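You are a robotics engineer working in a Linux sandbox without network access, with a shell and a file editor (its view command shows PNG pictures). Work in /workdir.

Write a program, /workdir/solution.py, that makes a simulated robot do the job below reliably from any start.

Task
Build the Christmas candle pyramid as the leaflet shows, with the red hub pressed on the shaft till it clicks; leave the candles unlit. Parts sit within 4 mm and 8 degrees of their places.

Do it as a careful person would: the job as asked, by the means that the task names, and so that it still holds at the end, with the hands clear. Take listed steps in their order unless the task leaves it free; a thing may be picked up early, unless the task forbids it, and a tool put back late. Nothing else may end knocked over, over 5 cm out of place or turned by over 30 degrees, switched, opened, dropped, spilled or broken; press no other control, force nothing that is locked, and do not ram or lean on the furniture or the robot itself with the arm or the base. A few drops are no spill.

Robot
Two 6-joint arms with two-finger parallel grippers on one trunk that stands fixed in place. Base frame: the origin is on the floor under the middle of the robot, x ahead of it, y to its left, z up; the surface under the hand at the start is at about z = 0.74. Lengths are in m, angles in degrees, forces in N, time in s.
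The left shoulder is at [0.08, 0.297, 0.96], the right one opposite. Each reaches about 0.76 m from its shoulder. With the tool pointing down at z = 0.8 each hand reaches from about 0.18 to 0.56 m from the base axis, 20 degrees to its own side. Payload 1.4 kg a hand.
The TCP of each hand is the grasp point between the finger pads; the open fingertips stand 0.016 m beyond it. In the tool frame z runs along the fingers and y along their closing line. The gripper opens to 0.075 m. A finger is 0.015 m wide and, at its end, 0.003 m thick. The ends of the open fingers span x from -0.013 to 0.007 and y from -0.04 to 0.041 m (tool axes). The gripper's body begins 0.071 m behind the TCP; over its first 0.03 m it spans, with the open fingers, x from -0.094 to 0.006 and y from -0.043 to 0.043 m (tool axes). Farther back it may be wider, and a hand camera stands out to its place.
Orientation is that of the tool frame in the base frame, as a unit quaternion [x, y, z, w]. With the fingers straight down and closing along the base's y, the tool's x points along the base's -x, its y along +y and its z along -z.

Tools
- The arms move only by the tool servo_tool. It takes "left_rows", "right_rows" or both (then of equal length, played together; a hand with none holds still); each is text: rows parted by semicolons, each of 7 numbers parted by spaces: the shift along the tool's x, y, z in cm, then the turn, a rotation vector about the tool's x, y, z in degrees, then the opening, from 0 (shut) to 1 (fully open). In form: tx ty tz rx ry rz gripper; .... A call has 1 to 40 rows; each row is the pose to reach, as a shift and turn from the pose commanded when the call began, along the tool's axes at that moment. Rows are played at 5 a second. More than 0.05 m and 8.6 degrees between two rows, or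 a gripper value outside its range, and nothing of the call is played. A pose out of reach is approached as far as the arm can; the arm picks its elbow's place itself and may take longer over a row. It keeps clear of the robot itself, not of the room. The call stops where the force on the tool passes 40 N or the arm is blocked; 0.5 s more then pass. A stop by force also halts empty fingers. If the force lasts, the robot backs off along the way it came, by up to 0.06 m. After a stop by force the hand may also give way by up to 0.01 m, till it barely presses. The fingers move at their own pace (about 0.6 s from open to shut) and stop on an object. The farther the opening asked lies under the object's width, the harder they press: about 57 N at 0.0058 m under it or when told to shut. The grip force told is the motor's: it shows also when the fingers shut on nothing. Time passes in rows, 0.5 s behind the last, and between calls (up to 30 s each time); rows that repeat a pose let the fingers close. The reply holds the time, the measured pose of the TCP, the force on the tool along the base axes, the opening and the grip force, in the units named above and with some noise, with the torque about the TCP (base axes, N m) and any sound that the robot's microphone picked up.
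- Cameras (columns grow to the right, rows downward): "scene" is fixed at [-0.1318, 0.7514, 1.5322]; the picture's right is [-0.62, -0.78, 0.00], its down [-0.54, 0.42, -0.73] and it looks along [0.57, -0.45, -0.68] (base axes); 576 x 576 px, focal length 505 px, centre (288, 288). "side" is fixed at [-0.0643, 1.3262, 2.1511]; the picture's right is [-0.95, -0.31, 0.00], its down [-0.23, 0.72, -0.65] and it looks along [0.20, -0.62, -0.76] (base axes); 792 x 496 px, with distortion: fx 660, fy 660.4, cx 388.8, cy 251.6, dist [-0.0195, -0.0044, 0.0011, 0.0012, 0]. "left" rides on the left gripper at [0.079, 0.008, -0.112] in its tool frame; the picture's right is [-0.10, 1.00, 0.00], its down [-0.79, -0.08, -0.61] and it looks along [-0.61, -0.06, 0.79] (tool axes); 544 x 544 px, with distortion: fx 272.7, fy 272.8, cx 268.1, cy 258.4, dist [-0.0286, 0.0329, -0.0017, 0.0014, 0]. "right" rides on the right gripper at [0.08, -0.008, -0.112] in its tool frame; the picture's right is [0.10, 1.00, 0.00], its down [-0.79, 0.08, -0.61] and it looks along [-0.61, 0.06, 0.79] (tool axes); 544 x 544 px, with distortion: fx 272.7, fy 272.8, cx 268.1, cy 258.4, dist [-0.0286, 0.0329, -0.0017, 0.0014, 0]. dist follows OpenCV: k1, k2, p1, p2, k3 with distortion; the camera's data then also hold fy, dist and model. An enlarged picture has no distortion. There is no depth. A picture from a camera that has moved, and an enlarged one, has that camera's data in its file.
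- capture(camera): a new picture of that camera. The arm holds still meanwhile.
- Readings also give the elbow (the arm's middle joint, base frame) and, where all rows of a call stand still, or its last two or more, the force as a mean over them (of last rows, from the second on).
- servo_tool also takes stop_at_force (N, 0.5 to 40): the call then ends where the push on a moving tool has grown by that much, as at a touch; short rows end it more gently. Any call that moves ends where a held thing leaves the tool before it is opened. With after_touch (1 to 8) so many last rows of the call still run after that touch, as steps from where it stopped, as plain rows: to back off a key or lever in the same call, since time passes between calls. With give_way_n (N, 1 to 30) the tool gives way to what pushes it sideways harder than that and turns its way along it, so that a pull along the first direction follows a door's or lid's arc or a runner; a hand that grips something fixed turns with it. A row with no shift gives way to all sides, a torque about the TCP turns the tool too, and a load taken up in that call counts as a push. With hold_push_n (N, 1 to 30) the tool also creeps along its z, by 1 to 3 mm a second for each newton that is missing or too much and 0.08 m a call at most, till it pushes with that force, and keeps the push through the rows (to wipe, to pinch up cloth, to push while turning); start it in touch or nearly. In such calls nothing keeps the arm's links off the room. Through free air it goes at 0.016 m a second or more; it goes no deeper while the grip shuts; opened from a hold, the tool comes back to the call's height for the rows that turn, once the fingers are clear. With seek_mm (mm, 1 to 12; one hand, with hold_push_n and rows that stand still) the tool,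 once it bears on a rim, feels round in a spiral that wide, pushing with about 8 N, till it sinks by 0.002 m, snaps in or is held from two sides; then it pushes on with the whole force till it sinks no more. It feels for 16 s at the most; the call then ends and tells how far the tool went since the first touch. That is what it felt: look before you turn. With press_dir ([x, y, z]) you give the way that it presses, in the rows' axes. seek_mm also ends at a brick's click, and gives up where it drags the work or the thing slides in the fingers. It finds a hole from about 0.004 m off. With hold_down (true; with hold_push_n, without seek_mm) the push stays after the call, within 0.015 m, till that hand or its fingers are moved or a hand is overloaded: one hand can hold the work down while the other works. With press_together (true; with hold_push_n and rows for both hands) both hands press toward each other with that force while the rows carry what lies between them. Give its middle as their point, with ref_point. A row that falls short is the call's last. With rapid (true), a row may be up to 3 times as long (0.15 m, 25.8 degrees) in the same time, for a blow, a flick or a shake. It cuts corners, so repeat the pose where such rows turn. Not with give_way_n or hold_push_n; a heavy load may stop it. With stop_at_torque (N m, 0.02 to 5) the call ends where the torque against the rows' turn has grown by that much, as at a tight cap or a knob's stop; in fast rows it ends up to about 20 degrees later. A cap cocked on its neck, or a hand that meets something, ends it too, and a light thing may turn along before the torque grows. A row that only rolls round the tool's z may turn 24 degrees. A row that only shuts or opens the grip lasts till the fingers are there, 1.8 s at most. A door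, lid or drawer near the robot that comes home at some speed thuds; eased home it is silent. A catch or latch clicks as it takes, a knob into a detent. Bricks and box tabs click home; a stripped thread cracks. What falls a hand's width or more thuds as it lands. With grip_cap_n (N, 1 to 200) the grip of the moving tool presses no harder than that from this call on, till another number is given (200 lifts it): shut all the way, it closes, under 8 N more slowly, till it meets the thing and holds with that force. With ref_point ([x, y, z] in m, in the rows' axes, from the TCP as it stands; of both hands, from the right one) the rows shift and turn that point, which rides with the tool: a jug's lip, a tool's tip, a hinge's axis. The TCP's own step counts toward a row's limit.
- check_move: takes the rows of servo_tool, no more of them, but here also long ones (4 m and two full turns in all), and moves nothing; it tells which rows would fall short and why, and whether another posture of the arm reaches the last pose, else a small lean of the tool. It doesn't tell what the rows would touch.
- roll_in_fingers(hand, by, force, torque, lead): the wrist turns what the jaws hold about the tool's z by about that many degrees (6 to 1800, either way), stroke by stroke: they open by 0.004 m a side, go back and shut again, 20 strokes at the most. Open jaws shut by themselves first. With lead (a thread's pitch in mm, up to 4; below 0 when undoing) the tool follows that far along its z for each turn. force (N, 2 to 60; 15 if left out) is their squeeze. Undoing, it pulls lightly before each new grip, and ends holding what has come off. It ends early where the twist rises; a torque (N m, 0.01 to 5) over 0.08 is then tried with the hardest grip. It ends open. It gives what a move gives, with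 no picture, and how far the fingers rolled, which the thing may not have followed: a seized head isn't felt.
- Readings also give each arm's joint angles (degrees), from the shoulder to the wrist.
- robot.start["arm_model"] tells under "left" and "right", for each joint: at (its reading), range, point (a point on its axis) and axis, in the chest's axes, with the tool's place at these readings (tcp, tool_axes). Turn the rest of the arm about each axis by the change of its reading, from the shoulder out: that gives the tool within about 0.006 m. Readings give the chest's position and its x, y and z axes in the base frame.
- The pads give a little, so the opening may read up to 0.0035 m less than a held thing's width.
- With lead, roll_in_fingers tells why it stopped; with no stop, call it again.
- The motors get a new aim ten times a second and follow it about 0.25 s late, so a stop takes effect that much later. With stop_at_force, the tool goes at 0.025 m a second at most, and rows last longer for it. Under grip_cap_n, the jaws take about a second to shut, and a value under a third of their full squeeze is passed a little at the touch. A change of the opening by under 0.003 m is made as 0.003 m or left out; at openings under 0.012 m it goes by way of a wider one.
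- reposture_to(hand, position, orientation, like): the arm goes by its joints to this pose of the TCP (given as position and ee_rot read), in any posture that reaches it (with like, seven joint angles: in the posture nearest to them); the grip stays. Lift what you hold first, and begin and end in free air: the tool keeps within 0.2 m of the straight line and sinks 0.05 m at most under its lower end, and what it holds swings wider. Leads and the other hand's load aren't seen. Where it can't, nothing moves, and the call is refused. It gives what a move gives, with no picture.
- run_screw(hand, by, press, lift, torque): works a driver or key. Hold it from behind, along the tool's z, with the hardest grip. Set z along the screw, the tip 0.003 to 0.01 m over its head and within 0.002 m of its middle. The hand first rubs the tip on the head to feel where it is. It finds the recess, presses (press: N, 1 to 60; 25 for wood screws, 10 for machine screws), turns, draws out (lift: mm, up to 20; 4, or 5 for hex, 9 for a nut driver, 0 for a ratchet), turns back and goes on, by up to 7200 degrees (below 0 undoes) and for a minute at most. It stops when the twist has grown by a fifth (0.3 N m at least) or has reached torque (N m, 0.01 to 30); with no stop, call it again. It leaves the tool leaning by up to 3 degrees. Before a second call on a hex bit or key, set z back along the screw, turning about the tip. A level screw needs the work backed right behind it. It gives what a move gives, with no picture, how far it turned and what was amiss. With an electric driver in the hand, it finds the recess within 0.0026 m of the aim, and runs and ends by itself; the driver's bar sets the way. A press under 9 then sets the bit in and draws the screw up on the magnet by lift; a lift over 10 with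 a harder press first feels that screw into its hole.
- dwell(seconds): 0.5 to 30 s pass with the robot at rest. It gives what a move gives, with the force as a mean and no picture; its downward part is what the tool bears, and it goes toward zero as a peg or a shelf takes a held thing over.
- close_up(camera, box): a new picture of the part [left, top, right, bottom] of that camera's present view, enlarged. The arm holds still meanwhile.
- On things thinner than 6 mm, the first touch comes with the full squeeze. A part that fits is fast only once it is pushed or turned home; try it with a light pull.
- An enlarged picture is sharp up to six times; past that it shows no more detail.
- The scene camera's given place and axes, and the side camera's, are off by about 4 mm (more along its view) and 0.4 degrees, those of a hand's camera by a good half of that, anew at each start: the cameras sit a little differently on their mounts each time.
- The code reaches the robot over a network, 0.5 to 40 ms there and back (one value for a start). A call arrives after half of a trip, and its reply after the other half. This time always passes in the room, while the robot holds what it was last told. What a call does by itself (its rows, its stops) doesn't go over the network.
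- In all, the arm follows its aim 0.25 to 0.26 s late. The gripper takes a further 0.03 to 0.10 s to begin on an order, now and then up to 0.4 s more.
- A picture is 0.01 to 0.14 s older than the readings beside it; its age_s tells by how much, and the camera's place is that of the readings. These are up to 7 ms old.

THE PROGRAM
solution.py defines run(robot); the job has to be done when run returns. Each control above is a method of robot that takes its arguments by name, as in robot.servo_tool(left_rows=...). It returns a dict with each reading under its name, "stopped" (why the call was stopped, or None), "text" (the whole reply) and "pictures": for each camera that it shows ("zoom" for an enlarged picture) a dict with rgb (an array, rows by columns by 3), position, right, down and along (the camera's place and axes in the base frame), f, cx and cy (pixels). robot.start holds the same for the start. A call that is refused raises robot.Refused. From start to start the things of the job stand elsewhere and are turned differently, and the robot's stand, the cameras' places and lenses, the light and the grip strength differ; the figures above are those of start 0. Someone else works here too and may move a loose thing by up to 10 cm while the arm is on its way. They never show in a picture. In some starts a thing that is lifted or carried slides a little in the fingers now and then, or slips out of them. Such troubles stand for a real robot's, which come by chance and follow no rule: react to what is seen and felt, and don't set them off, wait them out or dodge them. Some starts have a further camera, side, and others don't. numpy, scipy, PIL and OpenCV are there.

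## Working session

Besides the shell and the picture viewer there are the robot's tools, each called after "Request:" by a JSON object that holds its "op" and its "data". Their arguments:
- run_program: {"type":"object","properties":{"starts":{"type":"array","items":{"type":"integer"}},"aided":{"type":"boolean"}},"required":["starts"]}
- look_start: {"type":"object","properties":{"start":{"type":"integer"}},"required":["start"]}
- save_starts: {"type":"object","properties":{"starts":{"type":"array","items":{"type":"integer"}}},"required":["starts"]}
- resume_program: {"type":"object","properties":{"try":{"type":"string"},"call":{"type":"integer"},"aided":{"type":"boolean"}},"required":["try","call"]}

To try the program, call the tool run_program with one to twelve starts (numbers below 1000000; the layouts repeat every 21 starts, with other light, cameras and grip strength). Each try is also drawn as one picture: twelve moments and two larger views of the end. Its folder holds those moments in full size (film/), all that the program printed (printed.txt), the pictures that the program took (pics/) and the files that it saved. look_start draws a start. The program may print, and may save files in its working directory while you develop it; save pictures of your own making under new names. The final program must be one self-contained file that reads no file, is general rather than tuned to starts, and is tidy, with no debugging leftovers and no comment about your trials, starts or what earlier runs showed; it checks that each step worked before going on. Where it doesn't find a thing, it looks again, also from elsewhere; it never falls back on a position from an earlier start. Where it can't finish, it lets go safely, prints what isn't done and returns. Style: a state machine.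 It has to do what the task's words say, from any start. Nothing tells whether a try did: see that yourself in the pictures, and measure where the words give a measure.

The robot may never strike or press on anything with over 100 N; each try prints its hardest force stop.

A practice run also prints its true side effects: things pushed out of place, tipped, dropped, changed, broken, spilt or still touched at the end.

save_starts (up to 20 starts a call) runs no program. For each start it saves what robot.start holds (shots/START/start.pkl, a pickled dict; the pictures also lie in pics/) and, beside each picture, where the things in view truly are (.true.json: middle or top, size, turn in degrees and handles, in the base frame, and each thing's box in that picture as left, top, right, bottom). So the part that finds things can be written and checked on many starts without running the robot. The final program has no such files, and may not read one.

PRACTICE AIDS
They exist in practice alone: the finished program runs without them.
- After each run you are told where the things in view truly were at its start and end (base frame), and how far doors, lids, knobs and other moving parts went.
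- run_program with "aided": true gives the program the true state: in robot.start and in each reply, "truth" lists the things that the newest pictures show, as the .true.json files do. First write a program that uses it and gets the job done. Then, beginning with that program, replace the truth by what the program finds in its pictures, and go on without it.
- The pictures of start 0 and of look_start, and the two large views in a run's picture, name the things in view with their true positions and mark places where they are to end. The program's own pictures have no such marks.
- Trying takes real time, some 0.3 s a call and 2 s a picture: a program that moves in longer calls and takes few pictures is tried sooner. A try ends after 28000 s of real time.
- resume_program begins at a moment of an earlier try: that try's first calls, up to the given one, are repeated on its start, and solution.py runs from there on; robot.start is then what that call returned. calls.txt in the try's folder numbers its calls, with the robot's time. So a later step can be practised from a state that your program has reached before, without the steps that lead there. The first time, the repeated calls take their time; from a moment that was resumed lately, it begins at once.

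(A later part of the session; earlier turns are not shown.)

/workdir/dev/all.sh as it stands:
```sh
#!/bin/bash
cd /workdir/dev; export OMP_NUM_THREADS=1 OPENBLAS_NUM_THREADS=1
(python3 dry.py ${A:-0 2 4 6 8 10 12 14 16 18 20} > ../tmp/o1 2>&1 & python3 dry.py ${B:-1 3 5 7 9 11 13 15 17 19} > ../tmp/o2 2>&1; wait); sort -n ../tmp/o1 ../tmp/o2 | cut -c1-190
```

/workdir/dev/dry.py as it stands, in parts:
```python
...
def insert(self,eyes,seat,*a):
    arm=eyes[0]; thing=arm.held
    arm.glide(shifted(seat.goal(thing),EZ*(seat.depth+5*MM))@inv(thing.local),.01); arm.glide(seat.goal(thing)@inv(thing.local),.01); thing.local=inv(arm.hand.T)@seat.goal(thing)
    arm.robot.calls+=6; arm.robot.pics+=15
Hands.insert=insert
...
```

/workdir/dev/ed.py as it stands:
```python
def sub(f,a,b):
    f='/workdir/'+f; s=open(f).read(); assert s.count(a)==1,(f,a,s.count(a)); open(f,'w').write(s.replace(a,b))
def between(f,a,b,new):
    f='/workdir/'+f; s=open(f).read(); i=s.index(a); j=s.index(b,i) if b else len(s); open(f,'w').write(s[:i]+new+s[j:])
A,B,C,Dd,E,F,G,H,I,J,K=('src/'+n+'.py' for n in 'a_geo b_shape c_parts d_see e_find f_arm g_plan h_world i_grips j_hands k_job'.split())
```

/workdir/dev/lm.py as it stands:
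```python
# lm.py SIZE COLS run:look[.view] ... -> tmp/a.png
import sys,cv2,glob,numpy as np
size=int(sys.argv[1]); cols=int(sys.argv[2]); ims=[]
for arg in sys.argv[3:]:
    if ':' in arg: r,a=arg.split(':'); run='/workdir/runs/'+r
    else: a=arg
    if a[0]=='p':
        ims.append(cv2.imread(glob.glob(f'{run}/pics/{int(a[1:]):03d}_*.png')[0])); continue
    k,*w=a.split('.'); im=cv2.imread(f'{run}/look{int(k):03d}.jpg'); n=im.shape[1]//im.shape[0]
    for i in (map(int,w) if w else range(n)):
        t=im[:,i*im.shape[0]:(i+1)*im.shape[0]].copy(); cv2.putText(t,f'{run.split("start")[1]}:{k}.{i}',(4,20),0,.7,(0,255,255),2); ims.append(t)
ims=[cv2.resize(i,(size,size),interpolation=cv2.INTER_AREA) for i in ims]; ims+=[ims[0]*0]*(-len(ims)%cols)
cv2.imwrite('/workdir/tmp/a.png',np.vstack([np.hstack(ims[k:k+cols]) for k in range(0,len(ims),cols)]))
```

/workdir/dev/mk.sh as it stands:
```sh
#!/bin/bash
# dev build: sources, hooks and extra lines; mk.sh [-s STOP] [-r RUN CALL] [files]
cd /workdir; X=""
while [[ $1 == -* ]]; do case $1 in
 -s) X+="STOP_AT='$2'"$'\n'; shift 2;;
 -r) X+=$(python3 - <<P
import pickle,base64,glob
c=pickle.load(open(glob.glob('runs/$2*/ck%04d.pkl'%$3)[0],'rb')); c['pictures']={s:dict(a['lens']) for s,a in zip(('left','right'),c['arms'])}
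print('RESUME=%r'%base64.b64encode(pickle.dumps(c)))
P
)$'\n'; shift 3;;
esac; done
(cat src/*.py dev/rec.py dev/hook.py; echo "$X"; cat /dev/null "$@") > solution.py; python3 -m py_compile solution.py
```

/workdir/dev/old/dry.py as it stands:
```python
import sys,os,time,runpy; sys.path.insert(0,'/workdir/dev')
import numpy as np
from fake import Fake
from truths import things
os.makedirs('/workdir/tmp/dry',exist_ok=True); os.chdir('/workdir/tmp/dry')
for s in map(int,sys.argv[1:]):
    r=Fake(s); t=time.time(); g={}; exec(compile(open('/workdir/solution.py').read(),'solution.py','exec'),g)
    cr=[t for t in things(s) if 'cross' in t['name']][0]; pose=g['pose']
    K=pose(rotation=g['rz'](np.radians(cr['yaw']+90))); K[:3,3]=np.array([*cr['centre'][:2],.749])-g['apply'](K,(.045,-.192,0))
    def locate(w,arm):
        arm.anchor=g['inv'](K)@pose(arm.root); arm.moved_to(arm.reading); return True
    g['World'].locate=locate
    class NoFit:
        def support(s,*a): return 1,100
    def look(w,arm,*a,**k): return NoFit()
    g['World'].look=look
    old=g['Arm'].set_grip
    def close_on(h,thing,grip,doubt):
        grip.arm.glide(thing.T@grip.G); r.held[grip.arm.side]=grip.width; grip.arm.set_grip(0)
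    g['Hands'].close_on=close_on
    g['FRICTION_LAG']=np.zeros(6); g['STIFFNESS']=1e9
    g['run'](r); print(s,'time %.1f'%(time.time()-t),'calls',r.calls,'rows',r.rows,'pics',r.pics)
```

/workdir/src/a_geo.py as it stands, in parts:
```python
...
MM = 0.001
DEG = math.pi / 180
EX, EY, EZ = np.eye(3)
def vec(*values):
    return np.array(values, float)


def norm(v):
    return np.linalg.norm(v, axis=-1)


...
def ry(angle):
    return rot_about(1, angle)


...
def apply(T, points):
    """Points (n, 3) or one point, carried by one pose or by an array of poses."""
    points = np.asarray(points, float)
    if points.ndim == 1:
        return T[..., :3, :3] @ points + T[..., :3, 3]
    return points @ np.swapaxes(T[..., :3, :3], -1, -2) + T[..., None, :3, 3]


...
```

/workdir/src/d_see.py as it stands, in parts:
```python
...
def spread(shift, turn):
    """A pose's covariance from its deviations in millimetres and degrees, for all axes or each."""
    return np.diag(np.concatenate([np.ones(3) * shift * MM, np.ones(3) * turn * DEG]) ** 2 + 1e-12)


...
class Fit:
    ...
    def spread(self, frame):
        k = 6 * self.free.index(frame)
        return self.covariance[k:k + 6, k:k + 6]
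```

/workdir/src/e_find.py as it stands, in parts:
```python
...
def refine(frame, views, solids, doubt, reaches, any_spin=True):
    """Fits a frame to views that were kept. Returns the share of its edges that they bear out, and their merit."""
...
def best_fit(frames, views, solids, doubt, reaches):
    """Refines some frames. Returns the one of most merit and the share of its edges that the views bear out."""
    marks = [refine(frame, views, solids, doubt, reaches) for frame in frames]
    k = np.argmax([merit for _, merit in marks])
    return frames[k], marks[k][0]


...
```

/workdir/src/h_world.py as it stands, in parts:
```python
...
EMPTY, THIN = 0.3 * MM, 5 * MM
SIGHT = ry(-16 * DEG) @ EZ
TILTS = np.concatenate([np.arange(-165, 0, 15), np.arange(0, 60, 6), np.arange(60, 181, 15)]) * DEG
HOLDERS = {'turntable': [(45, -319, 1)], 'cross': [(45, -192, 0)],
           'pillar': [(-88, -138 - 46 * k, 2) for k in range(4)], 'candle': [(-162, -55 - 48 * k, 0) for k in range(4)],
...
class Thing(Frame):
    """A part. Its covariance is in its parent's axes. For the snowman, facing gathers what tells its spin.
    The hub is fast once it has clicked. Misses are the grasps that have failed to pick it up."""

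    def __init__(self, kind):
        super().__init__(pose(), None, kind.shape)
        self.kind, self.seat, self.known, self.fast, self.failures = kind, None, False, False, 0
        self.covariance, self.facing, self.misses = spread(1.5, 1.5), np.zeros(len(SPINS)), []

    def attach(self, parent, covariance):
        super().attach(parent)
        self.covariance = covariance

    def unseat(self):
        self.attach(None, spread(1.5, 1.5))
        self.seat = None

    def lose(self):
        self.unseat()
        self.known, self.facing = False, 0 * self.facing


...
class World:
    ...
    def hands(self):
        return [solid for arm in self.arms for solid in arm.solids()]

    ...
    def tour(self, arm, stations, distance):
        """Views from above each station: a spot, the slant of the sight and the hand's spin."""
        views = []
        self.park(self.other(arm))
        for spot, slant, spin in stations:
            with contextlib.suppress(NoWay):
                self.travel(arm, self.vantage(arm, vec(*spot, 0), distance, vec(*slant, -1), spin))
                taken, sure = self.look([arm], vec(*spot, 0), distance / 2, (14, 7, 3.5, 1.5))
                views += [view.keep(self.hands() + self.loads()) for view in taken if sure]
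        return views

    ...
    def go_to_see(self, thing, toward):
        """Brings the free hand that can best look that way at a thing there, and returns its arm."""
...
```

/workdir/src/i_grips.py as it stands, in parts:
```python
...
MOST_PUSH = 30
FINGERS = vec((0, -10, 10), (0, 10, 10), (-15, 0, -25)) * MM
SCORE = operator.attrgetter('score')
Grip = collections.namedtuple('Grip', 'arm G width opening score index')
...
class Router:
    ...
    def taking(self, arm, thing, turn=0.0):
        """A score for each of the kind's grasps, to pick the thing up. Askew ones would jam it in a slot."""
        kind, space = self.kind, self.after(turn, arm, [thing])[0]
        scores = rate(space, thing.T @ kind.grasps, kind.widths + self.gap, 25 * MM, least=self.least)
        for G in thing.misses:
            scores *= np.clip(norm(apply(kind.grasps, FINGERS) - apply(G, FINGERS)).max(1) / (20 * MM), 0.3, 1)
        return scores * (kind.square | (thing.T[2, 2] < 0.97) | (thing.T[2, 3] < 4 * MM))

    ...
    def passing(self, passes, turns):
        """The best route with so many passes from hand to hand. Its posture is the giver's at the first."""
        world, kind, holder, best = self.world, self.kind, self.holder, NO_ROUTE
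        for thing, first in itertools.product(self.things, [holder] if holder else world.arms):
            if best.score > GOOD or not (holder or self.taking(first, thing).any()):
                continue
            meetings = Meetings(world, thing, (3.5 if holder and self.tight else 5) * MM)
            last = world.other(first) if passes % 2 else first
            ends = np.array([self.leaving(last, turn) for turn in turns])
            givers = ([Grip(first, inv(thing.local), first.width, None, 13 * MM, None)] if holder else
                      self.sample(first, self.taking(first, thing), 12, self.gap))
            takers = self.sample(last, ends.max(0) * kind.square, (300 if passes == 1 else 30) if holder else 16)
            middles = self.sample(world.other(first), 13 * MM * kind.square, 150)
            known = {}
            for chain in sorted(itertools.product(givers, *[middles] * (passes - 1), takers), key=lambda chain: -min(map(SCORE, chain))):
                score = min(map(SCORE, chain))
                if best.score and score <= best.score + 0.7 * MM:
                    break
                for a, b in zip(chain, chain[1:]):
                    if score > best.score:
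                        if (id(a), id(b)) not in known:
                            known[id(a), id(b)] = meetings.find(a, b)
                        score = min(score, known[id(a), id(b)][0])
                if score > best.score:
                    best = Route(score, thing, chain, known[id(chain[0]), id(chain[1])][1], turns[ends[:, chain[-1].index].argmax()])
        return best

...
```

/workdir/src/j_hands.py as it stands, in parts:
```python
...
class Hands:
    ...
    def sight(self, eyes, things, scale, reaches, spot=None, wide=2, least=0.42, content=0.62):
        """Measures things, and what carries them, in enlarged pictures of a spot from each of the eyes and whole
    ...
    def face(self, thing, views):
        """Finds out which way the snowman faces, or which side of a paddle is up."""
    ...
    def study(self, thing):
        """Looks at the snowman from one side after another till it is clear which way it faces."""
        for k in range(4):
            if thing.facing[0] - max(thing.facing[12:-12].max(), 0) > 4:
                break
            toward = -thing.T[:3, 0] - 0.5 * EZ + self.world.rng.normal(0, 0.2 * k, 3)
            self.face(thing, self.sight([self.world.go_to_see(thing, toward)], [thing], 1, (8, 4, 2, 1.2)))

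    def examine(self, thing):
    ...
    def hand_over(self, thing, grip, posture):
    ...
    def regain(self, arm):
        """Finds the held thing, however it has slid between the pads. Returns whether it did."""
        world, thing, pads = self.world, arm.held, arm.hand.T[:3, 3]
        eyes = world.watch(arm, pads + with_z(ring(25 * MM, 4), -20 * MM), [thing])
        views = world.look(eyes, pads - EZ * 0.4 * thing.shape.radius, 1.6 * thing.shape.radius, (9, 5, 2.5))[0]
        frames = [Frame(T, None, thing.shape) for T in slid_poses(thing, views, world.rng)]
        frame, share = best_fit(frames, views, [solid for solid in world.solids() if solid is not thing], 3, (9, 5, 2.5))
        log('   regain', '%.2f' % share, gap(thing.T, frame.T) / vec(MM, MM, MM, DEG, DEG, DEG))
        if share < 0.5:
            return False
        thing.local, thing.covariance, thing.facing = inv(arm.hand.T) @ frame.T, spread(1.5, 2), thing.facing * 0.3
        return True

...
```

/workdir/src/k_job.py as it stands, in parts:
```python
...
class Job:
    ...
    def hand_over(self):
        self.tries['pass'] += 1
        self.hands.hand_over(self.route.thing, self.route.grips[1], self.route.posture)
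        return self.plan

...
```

```bash
cd /workdir; awk '/^== /{n=$4} n>=330 && n<=470' runs/039_start115/dev.txt | grep -v 'confirm' | cut -c1-170 | grep -v '^      ' | head -90; cat src/b_shape.py | sed -n '1,40p'; grep -n "def slid_poses" -A22 src/e_find.py; grep -n "def respin" -B22 -A12 src/e_find.py
```

```text
== plan call 370 cpu 138
   route tree 9.9 [('right', 89, array([-2.,  5., 36.])), ('left', 165, array([ 0.,  0., 19.])), ('right', 45, array([-1.,  2., 36.]))] turn 0 10.9s
== hand_over call 370 cpu 147
     look 103 tray 0.74/492 | r   1.8   0.6   0.4   0.1  -0.3  -0.0 m5
     look 104 tray 0.95/225 | l   0.1   0.1   1.4  -0.1  -0.0  -0.1 m2
     look 105 tray 0.95/282 | l  -0.7  -0.6   0.8   0.0  -0.0  -0.2 m3
   grasp miss [-0.32 -0.7   0.37] [-1.67  3.23  1.26]
   width 28.1 30.0
     look 106 tray 0.95/287 | l   0.4  -0.0   0.5   0.0  -0.0   0.0 m2
== plan call 386 cpu 148
   route tree 10.3 [('left', 165, array([ 1.,  0., 19.])), ('right', 45, array([ 1., -2., 36.]))] turn 0 0.3s
== hand_over call 386 cpu 148
     look 107 tray 0.84/473 | l  -1.4  -0.6  -0.9   0.0   0.0  -0.1 m4
     look 108 tray 0.61/218 | r   0.4  -1.0  -1.0  -0.0  -0.0  -0.2 m3
     look 109 WIDE tray 0.62/218 | r   0.4  -1.0  -0.9  -0.0  -0.0  -0.1 m3
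!! trouble Lost('the tree is not where it was') 
== recover call 392 cpu 149
     look 110 tray 0.77/910 | l   0.3   0.0  -0.3   0.0  -0.0  -0.0 m1 | r  -1.7   0.3  -0.1   0.0   0.1   0.2 m4
   regain 0.73 [-0.38  0.31  0.18  0.08 -0.11  0.13]
== plan call 398 cpu 150
   route tree 10.2 [('left', 165, array([ 1.,  0., 19.])), ('right', 45, array([ 1., -2., 36.]))] turn 0 0.3s
== hand_over call 398 cpu 150
     look 111 tray 0.83/451 | l  -0.0  -0.0  -0.5  -0.0  -0.0  -0.0 m1
     look 112 tray 0.69/216 | r  -0.3  -1.4  -1.7  -0.1   0.1  -0.1 m5
     look 113 WIDE tray 0.69/218 | r  -0.5  -2.1  -1.3  -0.1   0.1  -0.1 m6
!! trouble Lost('the tree is not where it was') 
== recover call 405 cpu 150
     look 114 tray 0.76/900 | l  -0.1   0.0  -0.2  -0.0   0.0   0.0 m0 | r  -1.1   0.9   0.4   0.2   0.2   0.2 m4
   regain 0.74 [-1.04  1.45  0.73 -0.44 -0.92  0.28]
== plan call 411 cpu 151
   route tree 10.3 [('left', 166, array([-0., -0., 20.])), ('right', 45, array([ 1., -2., 36.]))] turn 0 0.8s
== hand_over call 411 cpu 151
     look 115 tray 0.83/454 | l  -0.0  -0.1  -0.2  -0.1  -0.0  -0.0 m1
     look 116 tray 0.68/218 | r  -0.4  -1.1  -1.5  -0.1   0.1  -0.0 m3
     look 117 WIDE tray 0.69/218 | r  -0.5  -1.5  -1.3  -0.1   0.1  -0.1 m4
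!! trouble Lost('the tree is not where it was') 
== recover call 418 cpu 152
     look 118 tray 0.78/904 | l   0.1   0.1  -0.2   0.0   0.0   0.0 m0 | r  -1.6  -0.3   0.0   0.0   0.1   0.0 m4
   regain 0.73 [-0.32  0.43  0.22 -0.18 -0.35  0.16]
== lay_down call 424 cpu 152
== survey call 429 cpu 153
     look 119 tray 0.88/735 | l   3.0  -0.1   0.3   0.0  -0.0   0.1 m1
     look 120 tray 0.75/666 | l  -4.7  -1.3   1.5  -0.1   0.3  -0.5 m22
     look 121 tray 0.83/589 | l   0.6   0.5   1.2   0.1  -0.0  -0.0 m3
     look 122 tray 0.80/788 | l  -2.5   0.8  -0.4   0.0   0.2   0.0 m7
     look 123 tray 0.81/774 | l   0.1   0.5  -0.6  -0.0   0.0   0.2 m2
     look 124 tray 0.82/726 | l   1.9   0.2  -0.3   0.0  -0.3   0.5 m13
     look 125 tray 0.73/669 | l  -0.1   0.3  -0.8   0.1   0.0  -0.3 m4
     look 126 tray 0.81/648 | r   1.0   0.7   2.0   0.2  -0.1   0.1 m7
     look 127 tray 0.74/777 | r  -0.1   0.5   0.0   0.1  -0.1  -0.1 m2
     look 128 tray 0.66/705 | r   0.4  -1.3  -0.3  -0.0  -0.1  -0.2 m3
     look 129 tray 0.81/494 | r  -0.2  -0.0  -1.4  -0.0   0.1   0.0 m3
     look 130 tray 0.85/600 | r  -1.3  -1.0   0.7  -0.1   0.4  -0.1 m8
   rotor 0.81 [0.1]
   found tree 0.80 [-87.13 158.91  18.71] tilt 102 yaw 150
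== choose call 466 cpu 165
== plan call 466 cpu 165
   route tree 7.0 [('left', 90, array([ 2.,  3., 34.])), ('right', 135, array([ 1., -0., 19.])), ('left', 54, array([ 2.,  1., 50.]))] turn 0 11.9s
== take call 466 cpu 175
     look 131 tray 0.78/338 | l  -1.4   0.3   0.8  -0.1   0.0   0.0 m4
     look 132 tray 0.86/295 | l  -0.3   0.1   0.0  -0.0  -0.0   0.1 m1
   grasp miss [ 0.75 -0.8   0.98] [0.3  0.41 1.6 ]
   width 22.1 24.0
   lifted [ 2.71  0.06 -1.49]
     look 133 tray 0.81/337 | l   0.2  -0.5  -0.6  -0.0  -0.1  -0.0 m2


# ---------------------------------------------------------------------------------------------
# Shapes: edges for matching against pictures, convex cells for hiding and clearance.
# ---------------------------------------------------------------------------------------------

TEAK, PINE, RED, GREEN, WHITE, BLACK, TRAY, HOLE, BRASS, ORANGE = range(10)
CELL_FACES = 14
GOLDEN = 0.6180339887
FAR = 20 * MM
SPOKES = np.array(list(itertools.product((-1, -0.3, 0.3, 1), repeat=3)))


def ring(radius, count, start=0.0, centre=(0, 0)):
    angles = start + np.arange(count) * 2 * math.pi / count
    return np.stack([np.cos(angles), np.sin(angles)], 1) * radius + centre


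def rectangle(x0, x1, y0, y1, bevel=0.0):
    if not bevel:
        return vec((x0, y0), (x1, y0), (x1, y1), (x0, y1))
    return vec((x0 + bevel, y0), (x1 - bevel, y0), (x1, y0 + bevel), (x1, y1 - bevel),
               (x1 - bevel, y1), (x0 + bevel, y1), (x0, y1 - bevel), (x0, y0 + bevel))


def with_z(outline, z):
    return np.column_stack([outline, np.full(len(outline), float(z))])


def midpoints(length, spacing):
    count = max(1, round(length / spacing))
    return (np.arange(count) + 0.5) / count


def thinned(points, grain):
    return points[np.unique(np.round(points / grain) @ (1, 1e4, 1e8), return_index=True)[1]]


class Shape:
    """Built in millimetres, kept in metres."""
247:def slid_poses(thing, views, rng, count=14):
248-    """Poses, told by their colours, into which a thing may have slid and swung between the pads that hold it."""
249-    shape, size = thing.shape, rng.choice((0.15, 0.4, 1), (20000, 1))
250-    local = pose(rng.normal(0, 0.6 * shape.radius, (len(size), 3)) * (1, 0, 1) * size, ry(rng.normal(0, size[:, 0]))) @ thing.local
251-    T = np.float32(thing.parent.T @ local[shape.distance(apply(inv(local), PADS)) < 4 * MM][:4000])
252-    points, stuff, weight = probes(shape, rng)
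253-    score = np.zeros(len(T))
254-    for view in views if len(T) else ():
255-        pixels = view.pixels(apply(T, points))[0]
256-        score += (resemblance(log_colour(view.sample(pixels, 1)), stuff, (0.2, 0.04, 0.04)) * view.inside(pixels)) @ weight
257-    found, corners = [thing.T], shape.corners[::4]
258-    for guess in T[np.argsort(-score)[:600]]:
259-        if len(found) < count and norm(apply(np.array(found), corners) - apply(guess, corners)).max(1).min() > 9 * MM:
260-            found.append(np.float64(guess))
261-    return found
262-
263-
264-def detect(kind, count, views, guesses, solids):
265-    """Up to count frames with the kind's shape that the views bear out and that lie in none of the solids."""
266-    tried, found = [], []
267-    for score, T in guesses:
268-        frame = Frame(T, None, kind.shape)
269-        if score > 0.15 and len(tried) < kind.tries and sum(norm(frame.middle - other.middle) < 22 * MM for other in tried) < 3 and not any(
177-def best_views(views, frame, count):
178-    """The sharpest views of a frame, no two from the same place."""
179-    points, chosen = apply(frame.T, frame.shape.corners[::3]), {}
180-    sharpness = [view.shows(points).mean() ** 2 * view.focal[0] / np.median(norm(points - view.camera.T[:3, 3])) for view in views]
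181-    for k in np.argsort(sharpness)[::-1]:
182-        if sharpness[k] > 0 and len(chosen) < count:
183-            chosen.setdefault(views[k].camera.T.tobytes(), views[k])
184-    return list(chosen.values())
185-
186-
187-def spin_scores(T, spots, views, solids):
188-    """How well some spots of colour, in the frame T, match the views at each of the SPINS about its z."""
189-    places, stuff = (np.array(column) for column in zip(*spots))
190-    points = apply(T @ pose(rotation=rz(SPINS)), places)
191-    score = np.zeros(len(SPINS))
192-    for view in views:
193-        shown = view.shows(points.reshape(-1, 3), solids).reshape(points.shape[:2])
194-        match = resemblance(log_colour(view.sample(view.pixels(points)[0])), stuff, (0.3, 0.1, 0.1))
195-        score += ((match - 0.3) * shown).sum(1)
196-    return (score + np.roll(score, 1) + np.roll(score, -1)) / 3
197-
198-
199:def respin(frame, scores):
200-    """Turns a frame about its z to the best of the SPINS. Returns the scores as seen from there."""
201-    best = np.argmax(scores - 0.02 * np.abs(SPINS))
202-    frame.local = frame.local @ pose(rotation=rz(SPINS[best]))
203-    return np.roll(scores, -best)
204-
205-
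206-def overlap(a, b, depth=2.5 * MM):
207-    return a.shape.distance(apply(inv(a.T) @ b.T, b.shape.skin[::3])).min() < -depth or (
208-        a.shape is b.shape and norm(a.middle - b.middle) < 12 * MM)
209-
210-
211-def refine(frame, views, solids, doubt, reaches, any_spin=True):
```

```bash
cd /workdir/dev; export OMP_NUM_THREADS=1 OPENBLAS_NUM_THREADS=1; rm -f ../tmp/a.png; python3 lm.py 540 2 039_start115:108.0 039_start115:108.1 && ls ../tmp/a.png; sed -n 40,60p ../src/b_shape.py; grep -n "def done" -A25 ../src/b_shape.py
```

```text
../tmp/a.png
    """Built in millimetres, kept in metres."""

    def __init__(self, spacing=1.0, grain=4.0, glossy=False):
        self.spacing, self.grain, self.glossy, self.grid = spacing, grain, glossy, None
        self.edges, self.limbs, self.skin, self.spots = [], [], [], []
        self.planes, self.spheres, self.stuffs = [], [], []

    def edge(self, points, tangents, normal_a, normal_b, stuff_a, stuff_b=None):
        """Points where face a, to the tangent's left, meets face b. Without stuff_b: an outline only."""
        columns = [points * MM, tangents, normal_a, normal_b, [stuff_a], [-1 if stuff_b is None else stuff_b]]
        self.edges.append(np.hstack([np.broadcast_to(c, (len(points), np.shape(c)[-1])) for c in columns]))

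    def line(self, start, end, *faces):
        self.edge(start + midpoints(norm(end - start), self.spacing)[:, None] * (end - start),
                  unit(end - start), *faces)

    def patch(self, a, b, c, d):
        """Covers the face between the lines ab and cd with skin points."""
        u, v = (np.linspace(0, 1, 2 + int(max(norm(p), norm(q)) / self.grain * 1.5))
                for p, q in ((b - a, d - c), (c - a, d - b)))
        near, far = a + u[:, None] * (b - a), c + u[:, None] * (d - c)
141:    def done(self, symmetry=1):
142-        self.symmetry = symmetry
143-        self.edges = np.vstack(self.edges or [np.zeros((0, 14))])
144-        self.limbs = np.vstack(self.limbs or [np.zeros((0, 5))])
145-        self.planes, self.spheres = np.array(self.planes), np.array(self.spheres)
146-        skin = np.vstack(self.skin)
147-        self.corners = skin[np.unique((skin @ SPOKES.T).argmax(0))]
148-        self.skin = np.vstack([thinned(skin, self.grain * MM), self.corners])
149-        self.flat = self.stuffs[0] == PINE and not len(self.limbs)
150-        self.centre = (self.skin.min(0) + self.skin.max(0)) / 2
151-        self.radius = norm(self.skin - self.centre).max()
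152-        return self
153-
154-    def outline(self, eye):
155-        """What shows from eye: points, tangents, the stuff to the left and right (-1: open), and a lottery."""
156-        point, tangent, a, b = (self.edges[:, k:k + 3] for k in (0, 3, 6, 9))
157-        stuff_a, stuff_b = self.edges[:, 12], self.edges[:, 13]
158-        sight = unit(eye - point)
159-        face_a, face_b = (a * sight).sum(1), (b * sight).sum(1)
160-        only_a, only_b = (face_a > 0) & (face_b <= 0), (face_b > 0) & (face_a <= 0)
161-        both = (face_a > 0) & (face_b > 0) & (stuff_b >= 0)
162-        keep = np.flatnonzero(only_a | only_b | both)
163-        flip = only_b[keep] | (both & (face_a < 0.06) & (face_b > face_a))[keep]
164-        own = np.where(flip & (stuff_b[keep] >= 0), stuff_b[keep], stuff_a[keep])
165-        other = np.where((both & (np.minimum(face_a, face_b) > 0.06))[keep], stuff_b[keep], -1)
166-        found = [(point[keep], tangent[keep] * np.where(flip, -1, 1)[:, None], own, other, keep)]
```

View /workdir/tmp/a.png

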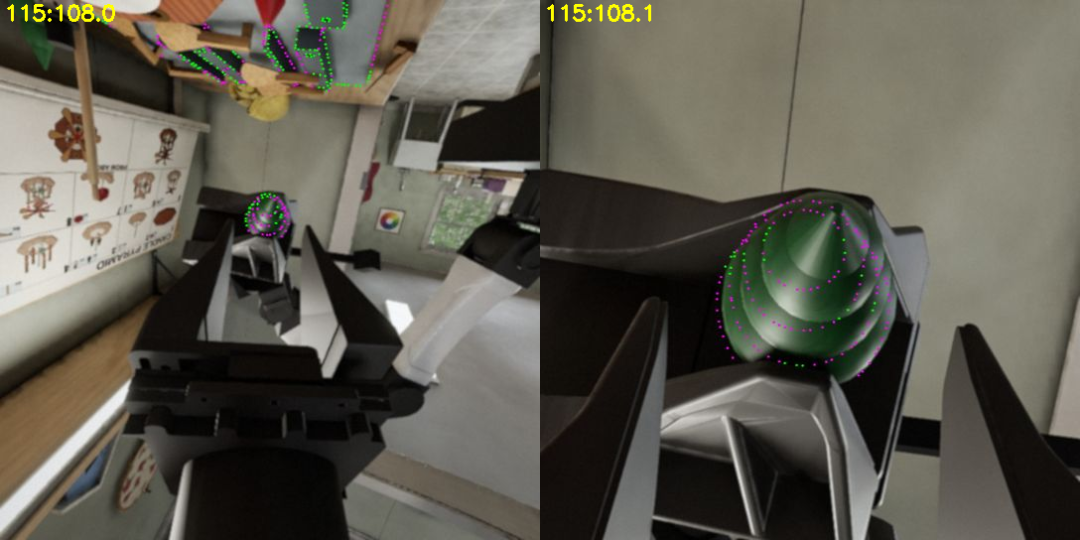

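```bash
cd /workdir/dev; export OMP_NUM_THREADS=1 OPENBLAS_NUM_THREADS=1; cat > /tmp/e.py <<'E'
from ed import *
sub(H,'''    def lose(self):
        self.unseat()''','''    def promise(self):
        """For each of the kind's grasps a factor, low for those that are like one of the misses."""
        fingers = apply(self.kind.grasps, FINGERS)
        return np.prod([np.clip(norm(fingers - apply(G, FINGERS)).max(1) / (20 * MM), 0.3, 1) for G in self.misses], 0)

    def lose(self):
        self.unseat()''')
sub(H,"have failed to pick it up.","have failed to take it.")
sub(H,"SIGHT = ry(-16 * DEG) @ EZ\n","SIGHT = ry(-16 * DEG) @ EZ\nFINGERS = vec((0, -10, 10), (0, 10, 10), (-15, 0, -25)) * MM\n")
sub(I,"FINGERS = vec((0, -10, 10), (0, 10, 10), (-15, 0, -25)) * MM\n","")
sub(I,'''        for G in thing.misses:
            scores *= np.clip(norm(apply(kind.grasps, FINGERS) - apply(G, FINGERS)).max(1) / (20 * MM), 0.3, 1)
        return scores * (kind.square''','''        return scores * thing.promise() * (kind.square''')
sub(I,"ends.max(0) * kind.square, (300","ends.max(0) * kind.square * thing.promise(), (300")
sub(I,"13 * MM * kind.square, 150)","13 * MM * kind.square * thing.promise(), 150)")
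sub(K,'''        self.tries['pass'] += 1
        self.hands.hand_over(self.route.thing, self.route.grips[1], self.route.posture)
''','''        thing, grip = self.route.thing, self.route.grips[1]
        self.tries['pass'] += 1
        thing.misses.append(grip.G)
        self.hands.hand_over(thing, grip, self.route.posture)
        thing.misses.clear()
''')
sub(J,'''            self.face(thing, self.sight([self.world.go_to_see(thing, toward)], [thing], 1, (8, 4, 2, 1.2)))
''','''            with contextlib.suppress(NoWay):
                self.face(thing, self.sight([self.world.go_to_see(thing, toward)], [thing], 1, (8, 4, 2, 1.2)))
''')
E
PYTHONPATH=$PYTHONPATH:/workdir/dev python3 /tmp/e.py; sed -n '/^def refine/,/^def slid_poses/p' ../src/e_find.py; grep -n "^class .*\(Exception\|Blocked\|NoWay\|Short\)" -A2 ../src/*.py
```

```text
def refine(frame, views, solids, doubt, reaches, any_spin=True):
    """Fits a frame to views that were kept. Returns the share of its edges that they bear out, and their merit."""
    upright = frame.T[2, 2] > 0.9995 and not frame.shape.flat
    centre = Frame(frame.T @ pose(frame.shape.centre))
    frame.attach(centre)
    free = {centre: spread(doubt, vec(0.05, 0.05, 2) * doubt if upright else 2 * doubt)}
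    if frame.shape.spots and any_spin:
        Fit(views, [frame], solids + [frame], free, reaches[:2])
        respin(frame, spin_scores(frame.T, frame.shape.spots, views, solids + [frame]))
        reaches = reaches[1:]
    share, count = Fit(views, [frame], solids + [frame], free, reaches).support()
    frame.attach(None)
    frame.seen = share, count
    return share * min(1, count / 120), (share - 0.55) * math.sqrt(count) - 0.5 * (frame.T[2, 2] < -0.6)


def twins(frame):
    """Poses with nearly the same outline: a flat part turned over, the squat hub upright at any turn,
    a lying part end for end."""
    shape, poses = frame.shape, []
    if shape.flat:
        poses = [frame.T @ turned(pose(), rx(math.pi), np.median(shape.skin, axis=0))]
    elif shape.symmetry == 6:
        poses = pose(frame.middle - shape.centre if frame.T[2, 2] > 0.9 else frame.middle * (1, 1, 0), rz(np.arange(4) * 15 * DEG))
    elif abs(frame.T[2, 2]) < 0.5:
        poses = shifted(turned(frame.T, rz(math.pi), frame.middle), np.outer((-14, -7, 0, 7, 14), frame.T[:3, 2] * (1, 1, 0)) * MM)
    return [frame] + [Frame(T, None, shape) for T in poses]


def best_fit(frames, views, solids, doubt, reaches):
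    """Refines some frames. Returns the one of most merit and the share of its edges that the views bear out."""
    marks = [refine(frame, views, solids, doubt, reaches) for frame in frames]
    k = np.argmax([merit for _, merit in marks])
    return frames[k], marks[k][0]


def slid_poses(thing, views, rng, count=14):
../src/f_arm.py:22:class Blocked(Exception):
../src/f_arm.py-23-    """A move ended before its goal."""
../src/f_arm.py-24-
--
../src/f_arm.py:26:class Stopped(Blocked):
../src/f_arm.py-27-    """The robot has ended a move, and has given both arms new aims that it doesn't tell."""
../src/f_arm.py-28-
--
../src/f_arm.py:30:class Short(Stopped):
../src/f_arm.py-31-    """The robot has found a pose out of its reach."""
../src/f_arm.py-32-
--
../src/f_arm.py:34:class NoWay(Blocked):
../src/f_arm.py-35-    """A move was not begun, as it would not have been safe."""
../src/f_arm.py-36-
--
../src/j_hands.py:11:class Lost(Exception):
../src/j_hands.py-12-    """A thing is not where it was believed to be."""
../src/j_hands.py-13-
--
../src/k_job.py:12:class NoRoute(NoWay):
../src/k_job.py-13-    """No grips have been found that bring a part to its seat."""
../src/k_job.py-14-
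```

```bash
cd /workdir/dev; export OMP_NUM_THREADS=1 OPENBLAS_NUM_THREADS=1; cat > /tmp/e.py <<'E'
from ed import *
sub(E,'''def best_fit(frames, views, solids, doubt, reaches):
    """Refines some frames. Returns the one of most merit and the share of its edges that the views bear out."""
    marks = [refine(frame, views, solids, doubt, reaches) for frame in frames]''','''def best_fit(frames, views, solids, doubt, reaches, any_spin=True):
    """Refines some frames. Returns the one of most merit and the share of its edges that the views bear out."""
    marks = [refine(frame, views, solids, doubt, reaches, any_spin) for frame in frames]''')
sub(J,"if solid is not thing], 3, (9, 5, 2.5))","if solid is not thing], 3, (9, 5, 2.5), False)")
sub(J,"spread(1.5, 2), thing.facing * 0.3","spread(1.5, 2), thing.facing * 0.6")
E
PYTHONPATH=$PYTHONPATH:/workdir/dev python3 /tmp/e.py; cd ..; dev/mk.sh; A="0 10 16" B="1 11 20" timeout 570 dev/all.sh
```

```text
    eyes[0].robot.pics+=len(eyes)+1
    eyes[0].robot.pics+=len(eyes)+1
    eyes[0].robot.pics+=len(eyes)+1
    eyes[0].robot.pics+=len(eyes)+1
    eyes[0].robot.pics+=len(eyes)+1
    eyes[0].robot.pics+=len(eyes)+1
    state=state()
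    state=state()
    state=state()
    state=state()
    state=state()
    state=state()
    ~~~~^^^
    ~~~~^^^
    ~~~~^^^
    ~~~~^^^
    ~~~~^^^
    ~~~~^^^
  File "/workdir/dev/dry.py", line 13, in sight
  File "/workdir/dev/dry.py", line 13, in sight
  File "/workdir/dev/dry.py", line 13, in sight
  File "/workdir/dev/dry.py", line 13, in sight
  File "/workdir/dev/dry.py", line 13, in sight
  File "/workdir/dev/dry.py", line 13, in sight
  File "/workdir/dev/dry.py", line 49, in dry
  File "/workdir/dev/dry.py", line 49, in dry
  File "/workdir/dev/dry.py", line 49, in dry
  File "/workdir/dev/dry.py", line 49, in dry
  File "/workdir/dev/dry.py", line 49, in dry
  File "/workdir/dev/dry.py", line 49, in dry
  File "j_hands.py", line 308, in put
  File "j_hands.py", line 308, in put
  File "j_hands.py", line 308, in put
  File "j_hands.py", line 308, in put
  File "j_hands.py", line 308, in put
  File "j_hands.py", line 308, in put
  File "k_job.py", line 264, in put
  File "k_job.py", line 264, in put
  File "k_job.py", line 264, in put
  File "k_job.py", line 264, in put
  File "k_job.py", line 264, in put
  File "k_job.py", line 264, in put
0 kit 502 212 seated 1 over 0 steer 0 calls 19 pics 24 1s turntable !! TypeError("'NoneType' object is not subscriptable") sight < put < put < dry
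Traceback (most recent call last):
Traceback (most recent call last):
Traceback (most recent call last):
Traceback (most recent call last):
Traceback (most recent call last):
Traceback (most recent call last):
TypeError: 'NoneType' object is not subscriptable
TypeError: 'NoneType' object is not subscriptable
TypeError: 'NoneType' object is not subscriptable
TypeError: 'NoneType' object is not subscriptable
TypeError: 'NoneType' object is not subscriptable
TypeError: 'NoneType' object is not subscriptable
1 kit 460 11 seated 1 over 0 steer 0 calls 18 pics 24 1s turntable !! TypeError("'NoneType' object is not subscriptable") sight < put < put < dry
10 kit 506 71 seated 1 over 0 steer 0 calls 18 pics 24 1s turntable !! TypeError("'NoneType' object is not subscriptable") sight < put < put < dry
11 kit 512 159 seated 1 over 0 steer 0 calls 18 pics 24 1s turntable !! TypeError("'NoneType' object is not subscriptable") sight < put < put < dry
16 kit 571 5 seated 1 over 0 steer 0 calls 18 pics 24 1s turntable !! TypeError("'NoneType' object is not subscriptable") sight < put < put < dry
20 kit 571 155 seated 1 over 0 steer 0 calls 18 pics 24 1s turntable !! TypeError("'NoneType' object is not subscriptable") sight < put < put < dry
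```

```bash
cd /workdir; sed -i 's/    arm.robot.calls+=6; arm.robot.pics+=15/    arm.robot.calls+=6; arm.robot.pics+=15; return eyes/' dev/dry.py; A="0 10 16" B="1 11 20" timeout 570 dev/all.sh
```

```text
0 kit 502 212 seated 20 over 3 steer 5 calls 483 pics 638 135s None 
1 kit 460 11 seated 20 over 5 steer 5 calls 496 pics 650 170s None 
10 kit 506 71 seated 20 over 6 steer 4 calls 496 pics 654 146s None 
11 kit 512 159 seated 20 over 1 steer 4 calls 454 pics 612 85s None 
16 kit 571 5 seated 20 over 8 steer 6 calls 527 pics 680 175s None 
20 kit 571 155 seated 20 over 1 steer 8 calls 483 pics 636 85s None 
```

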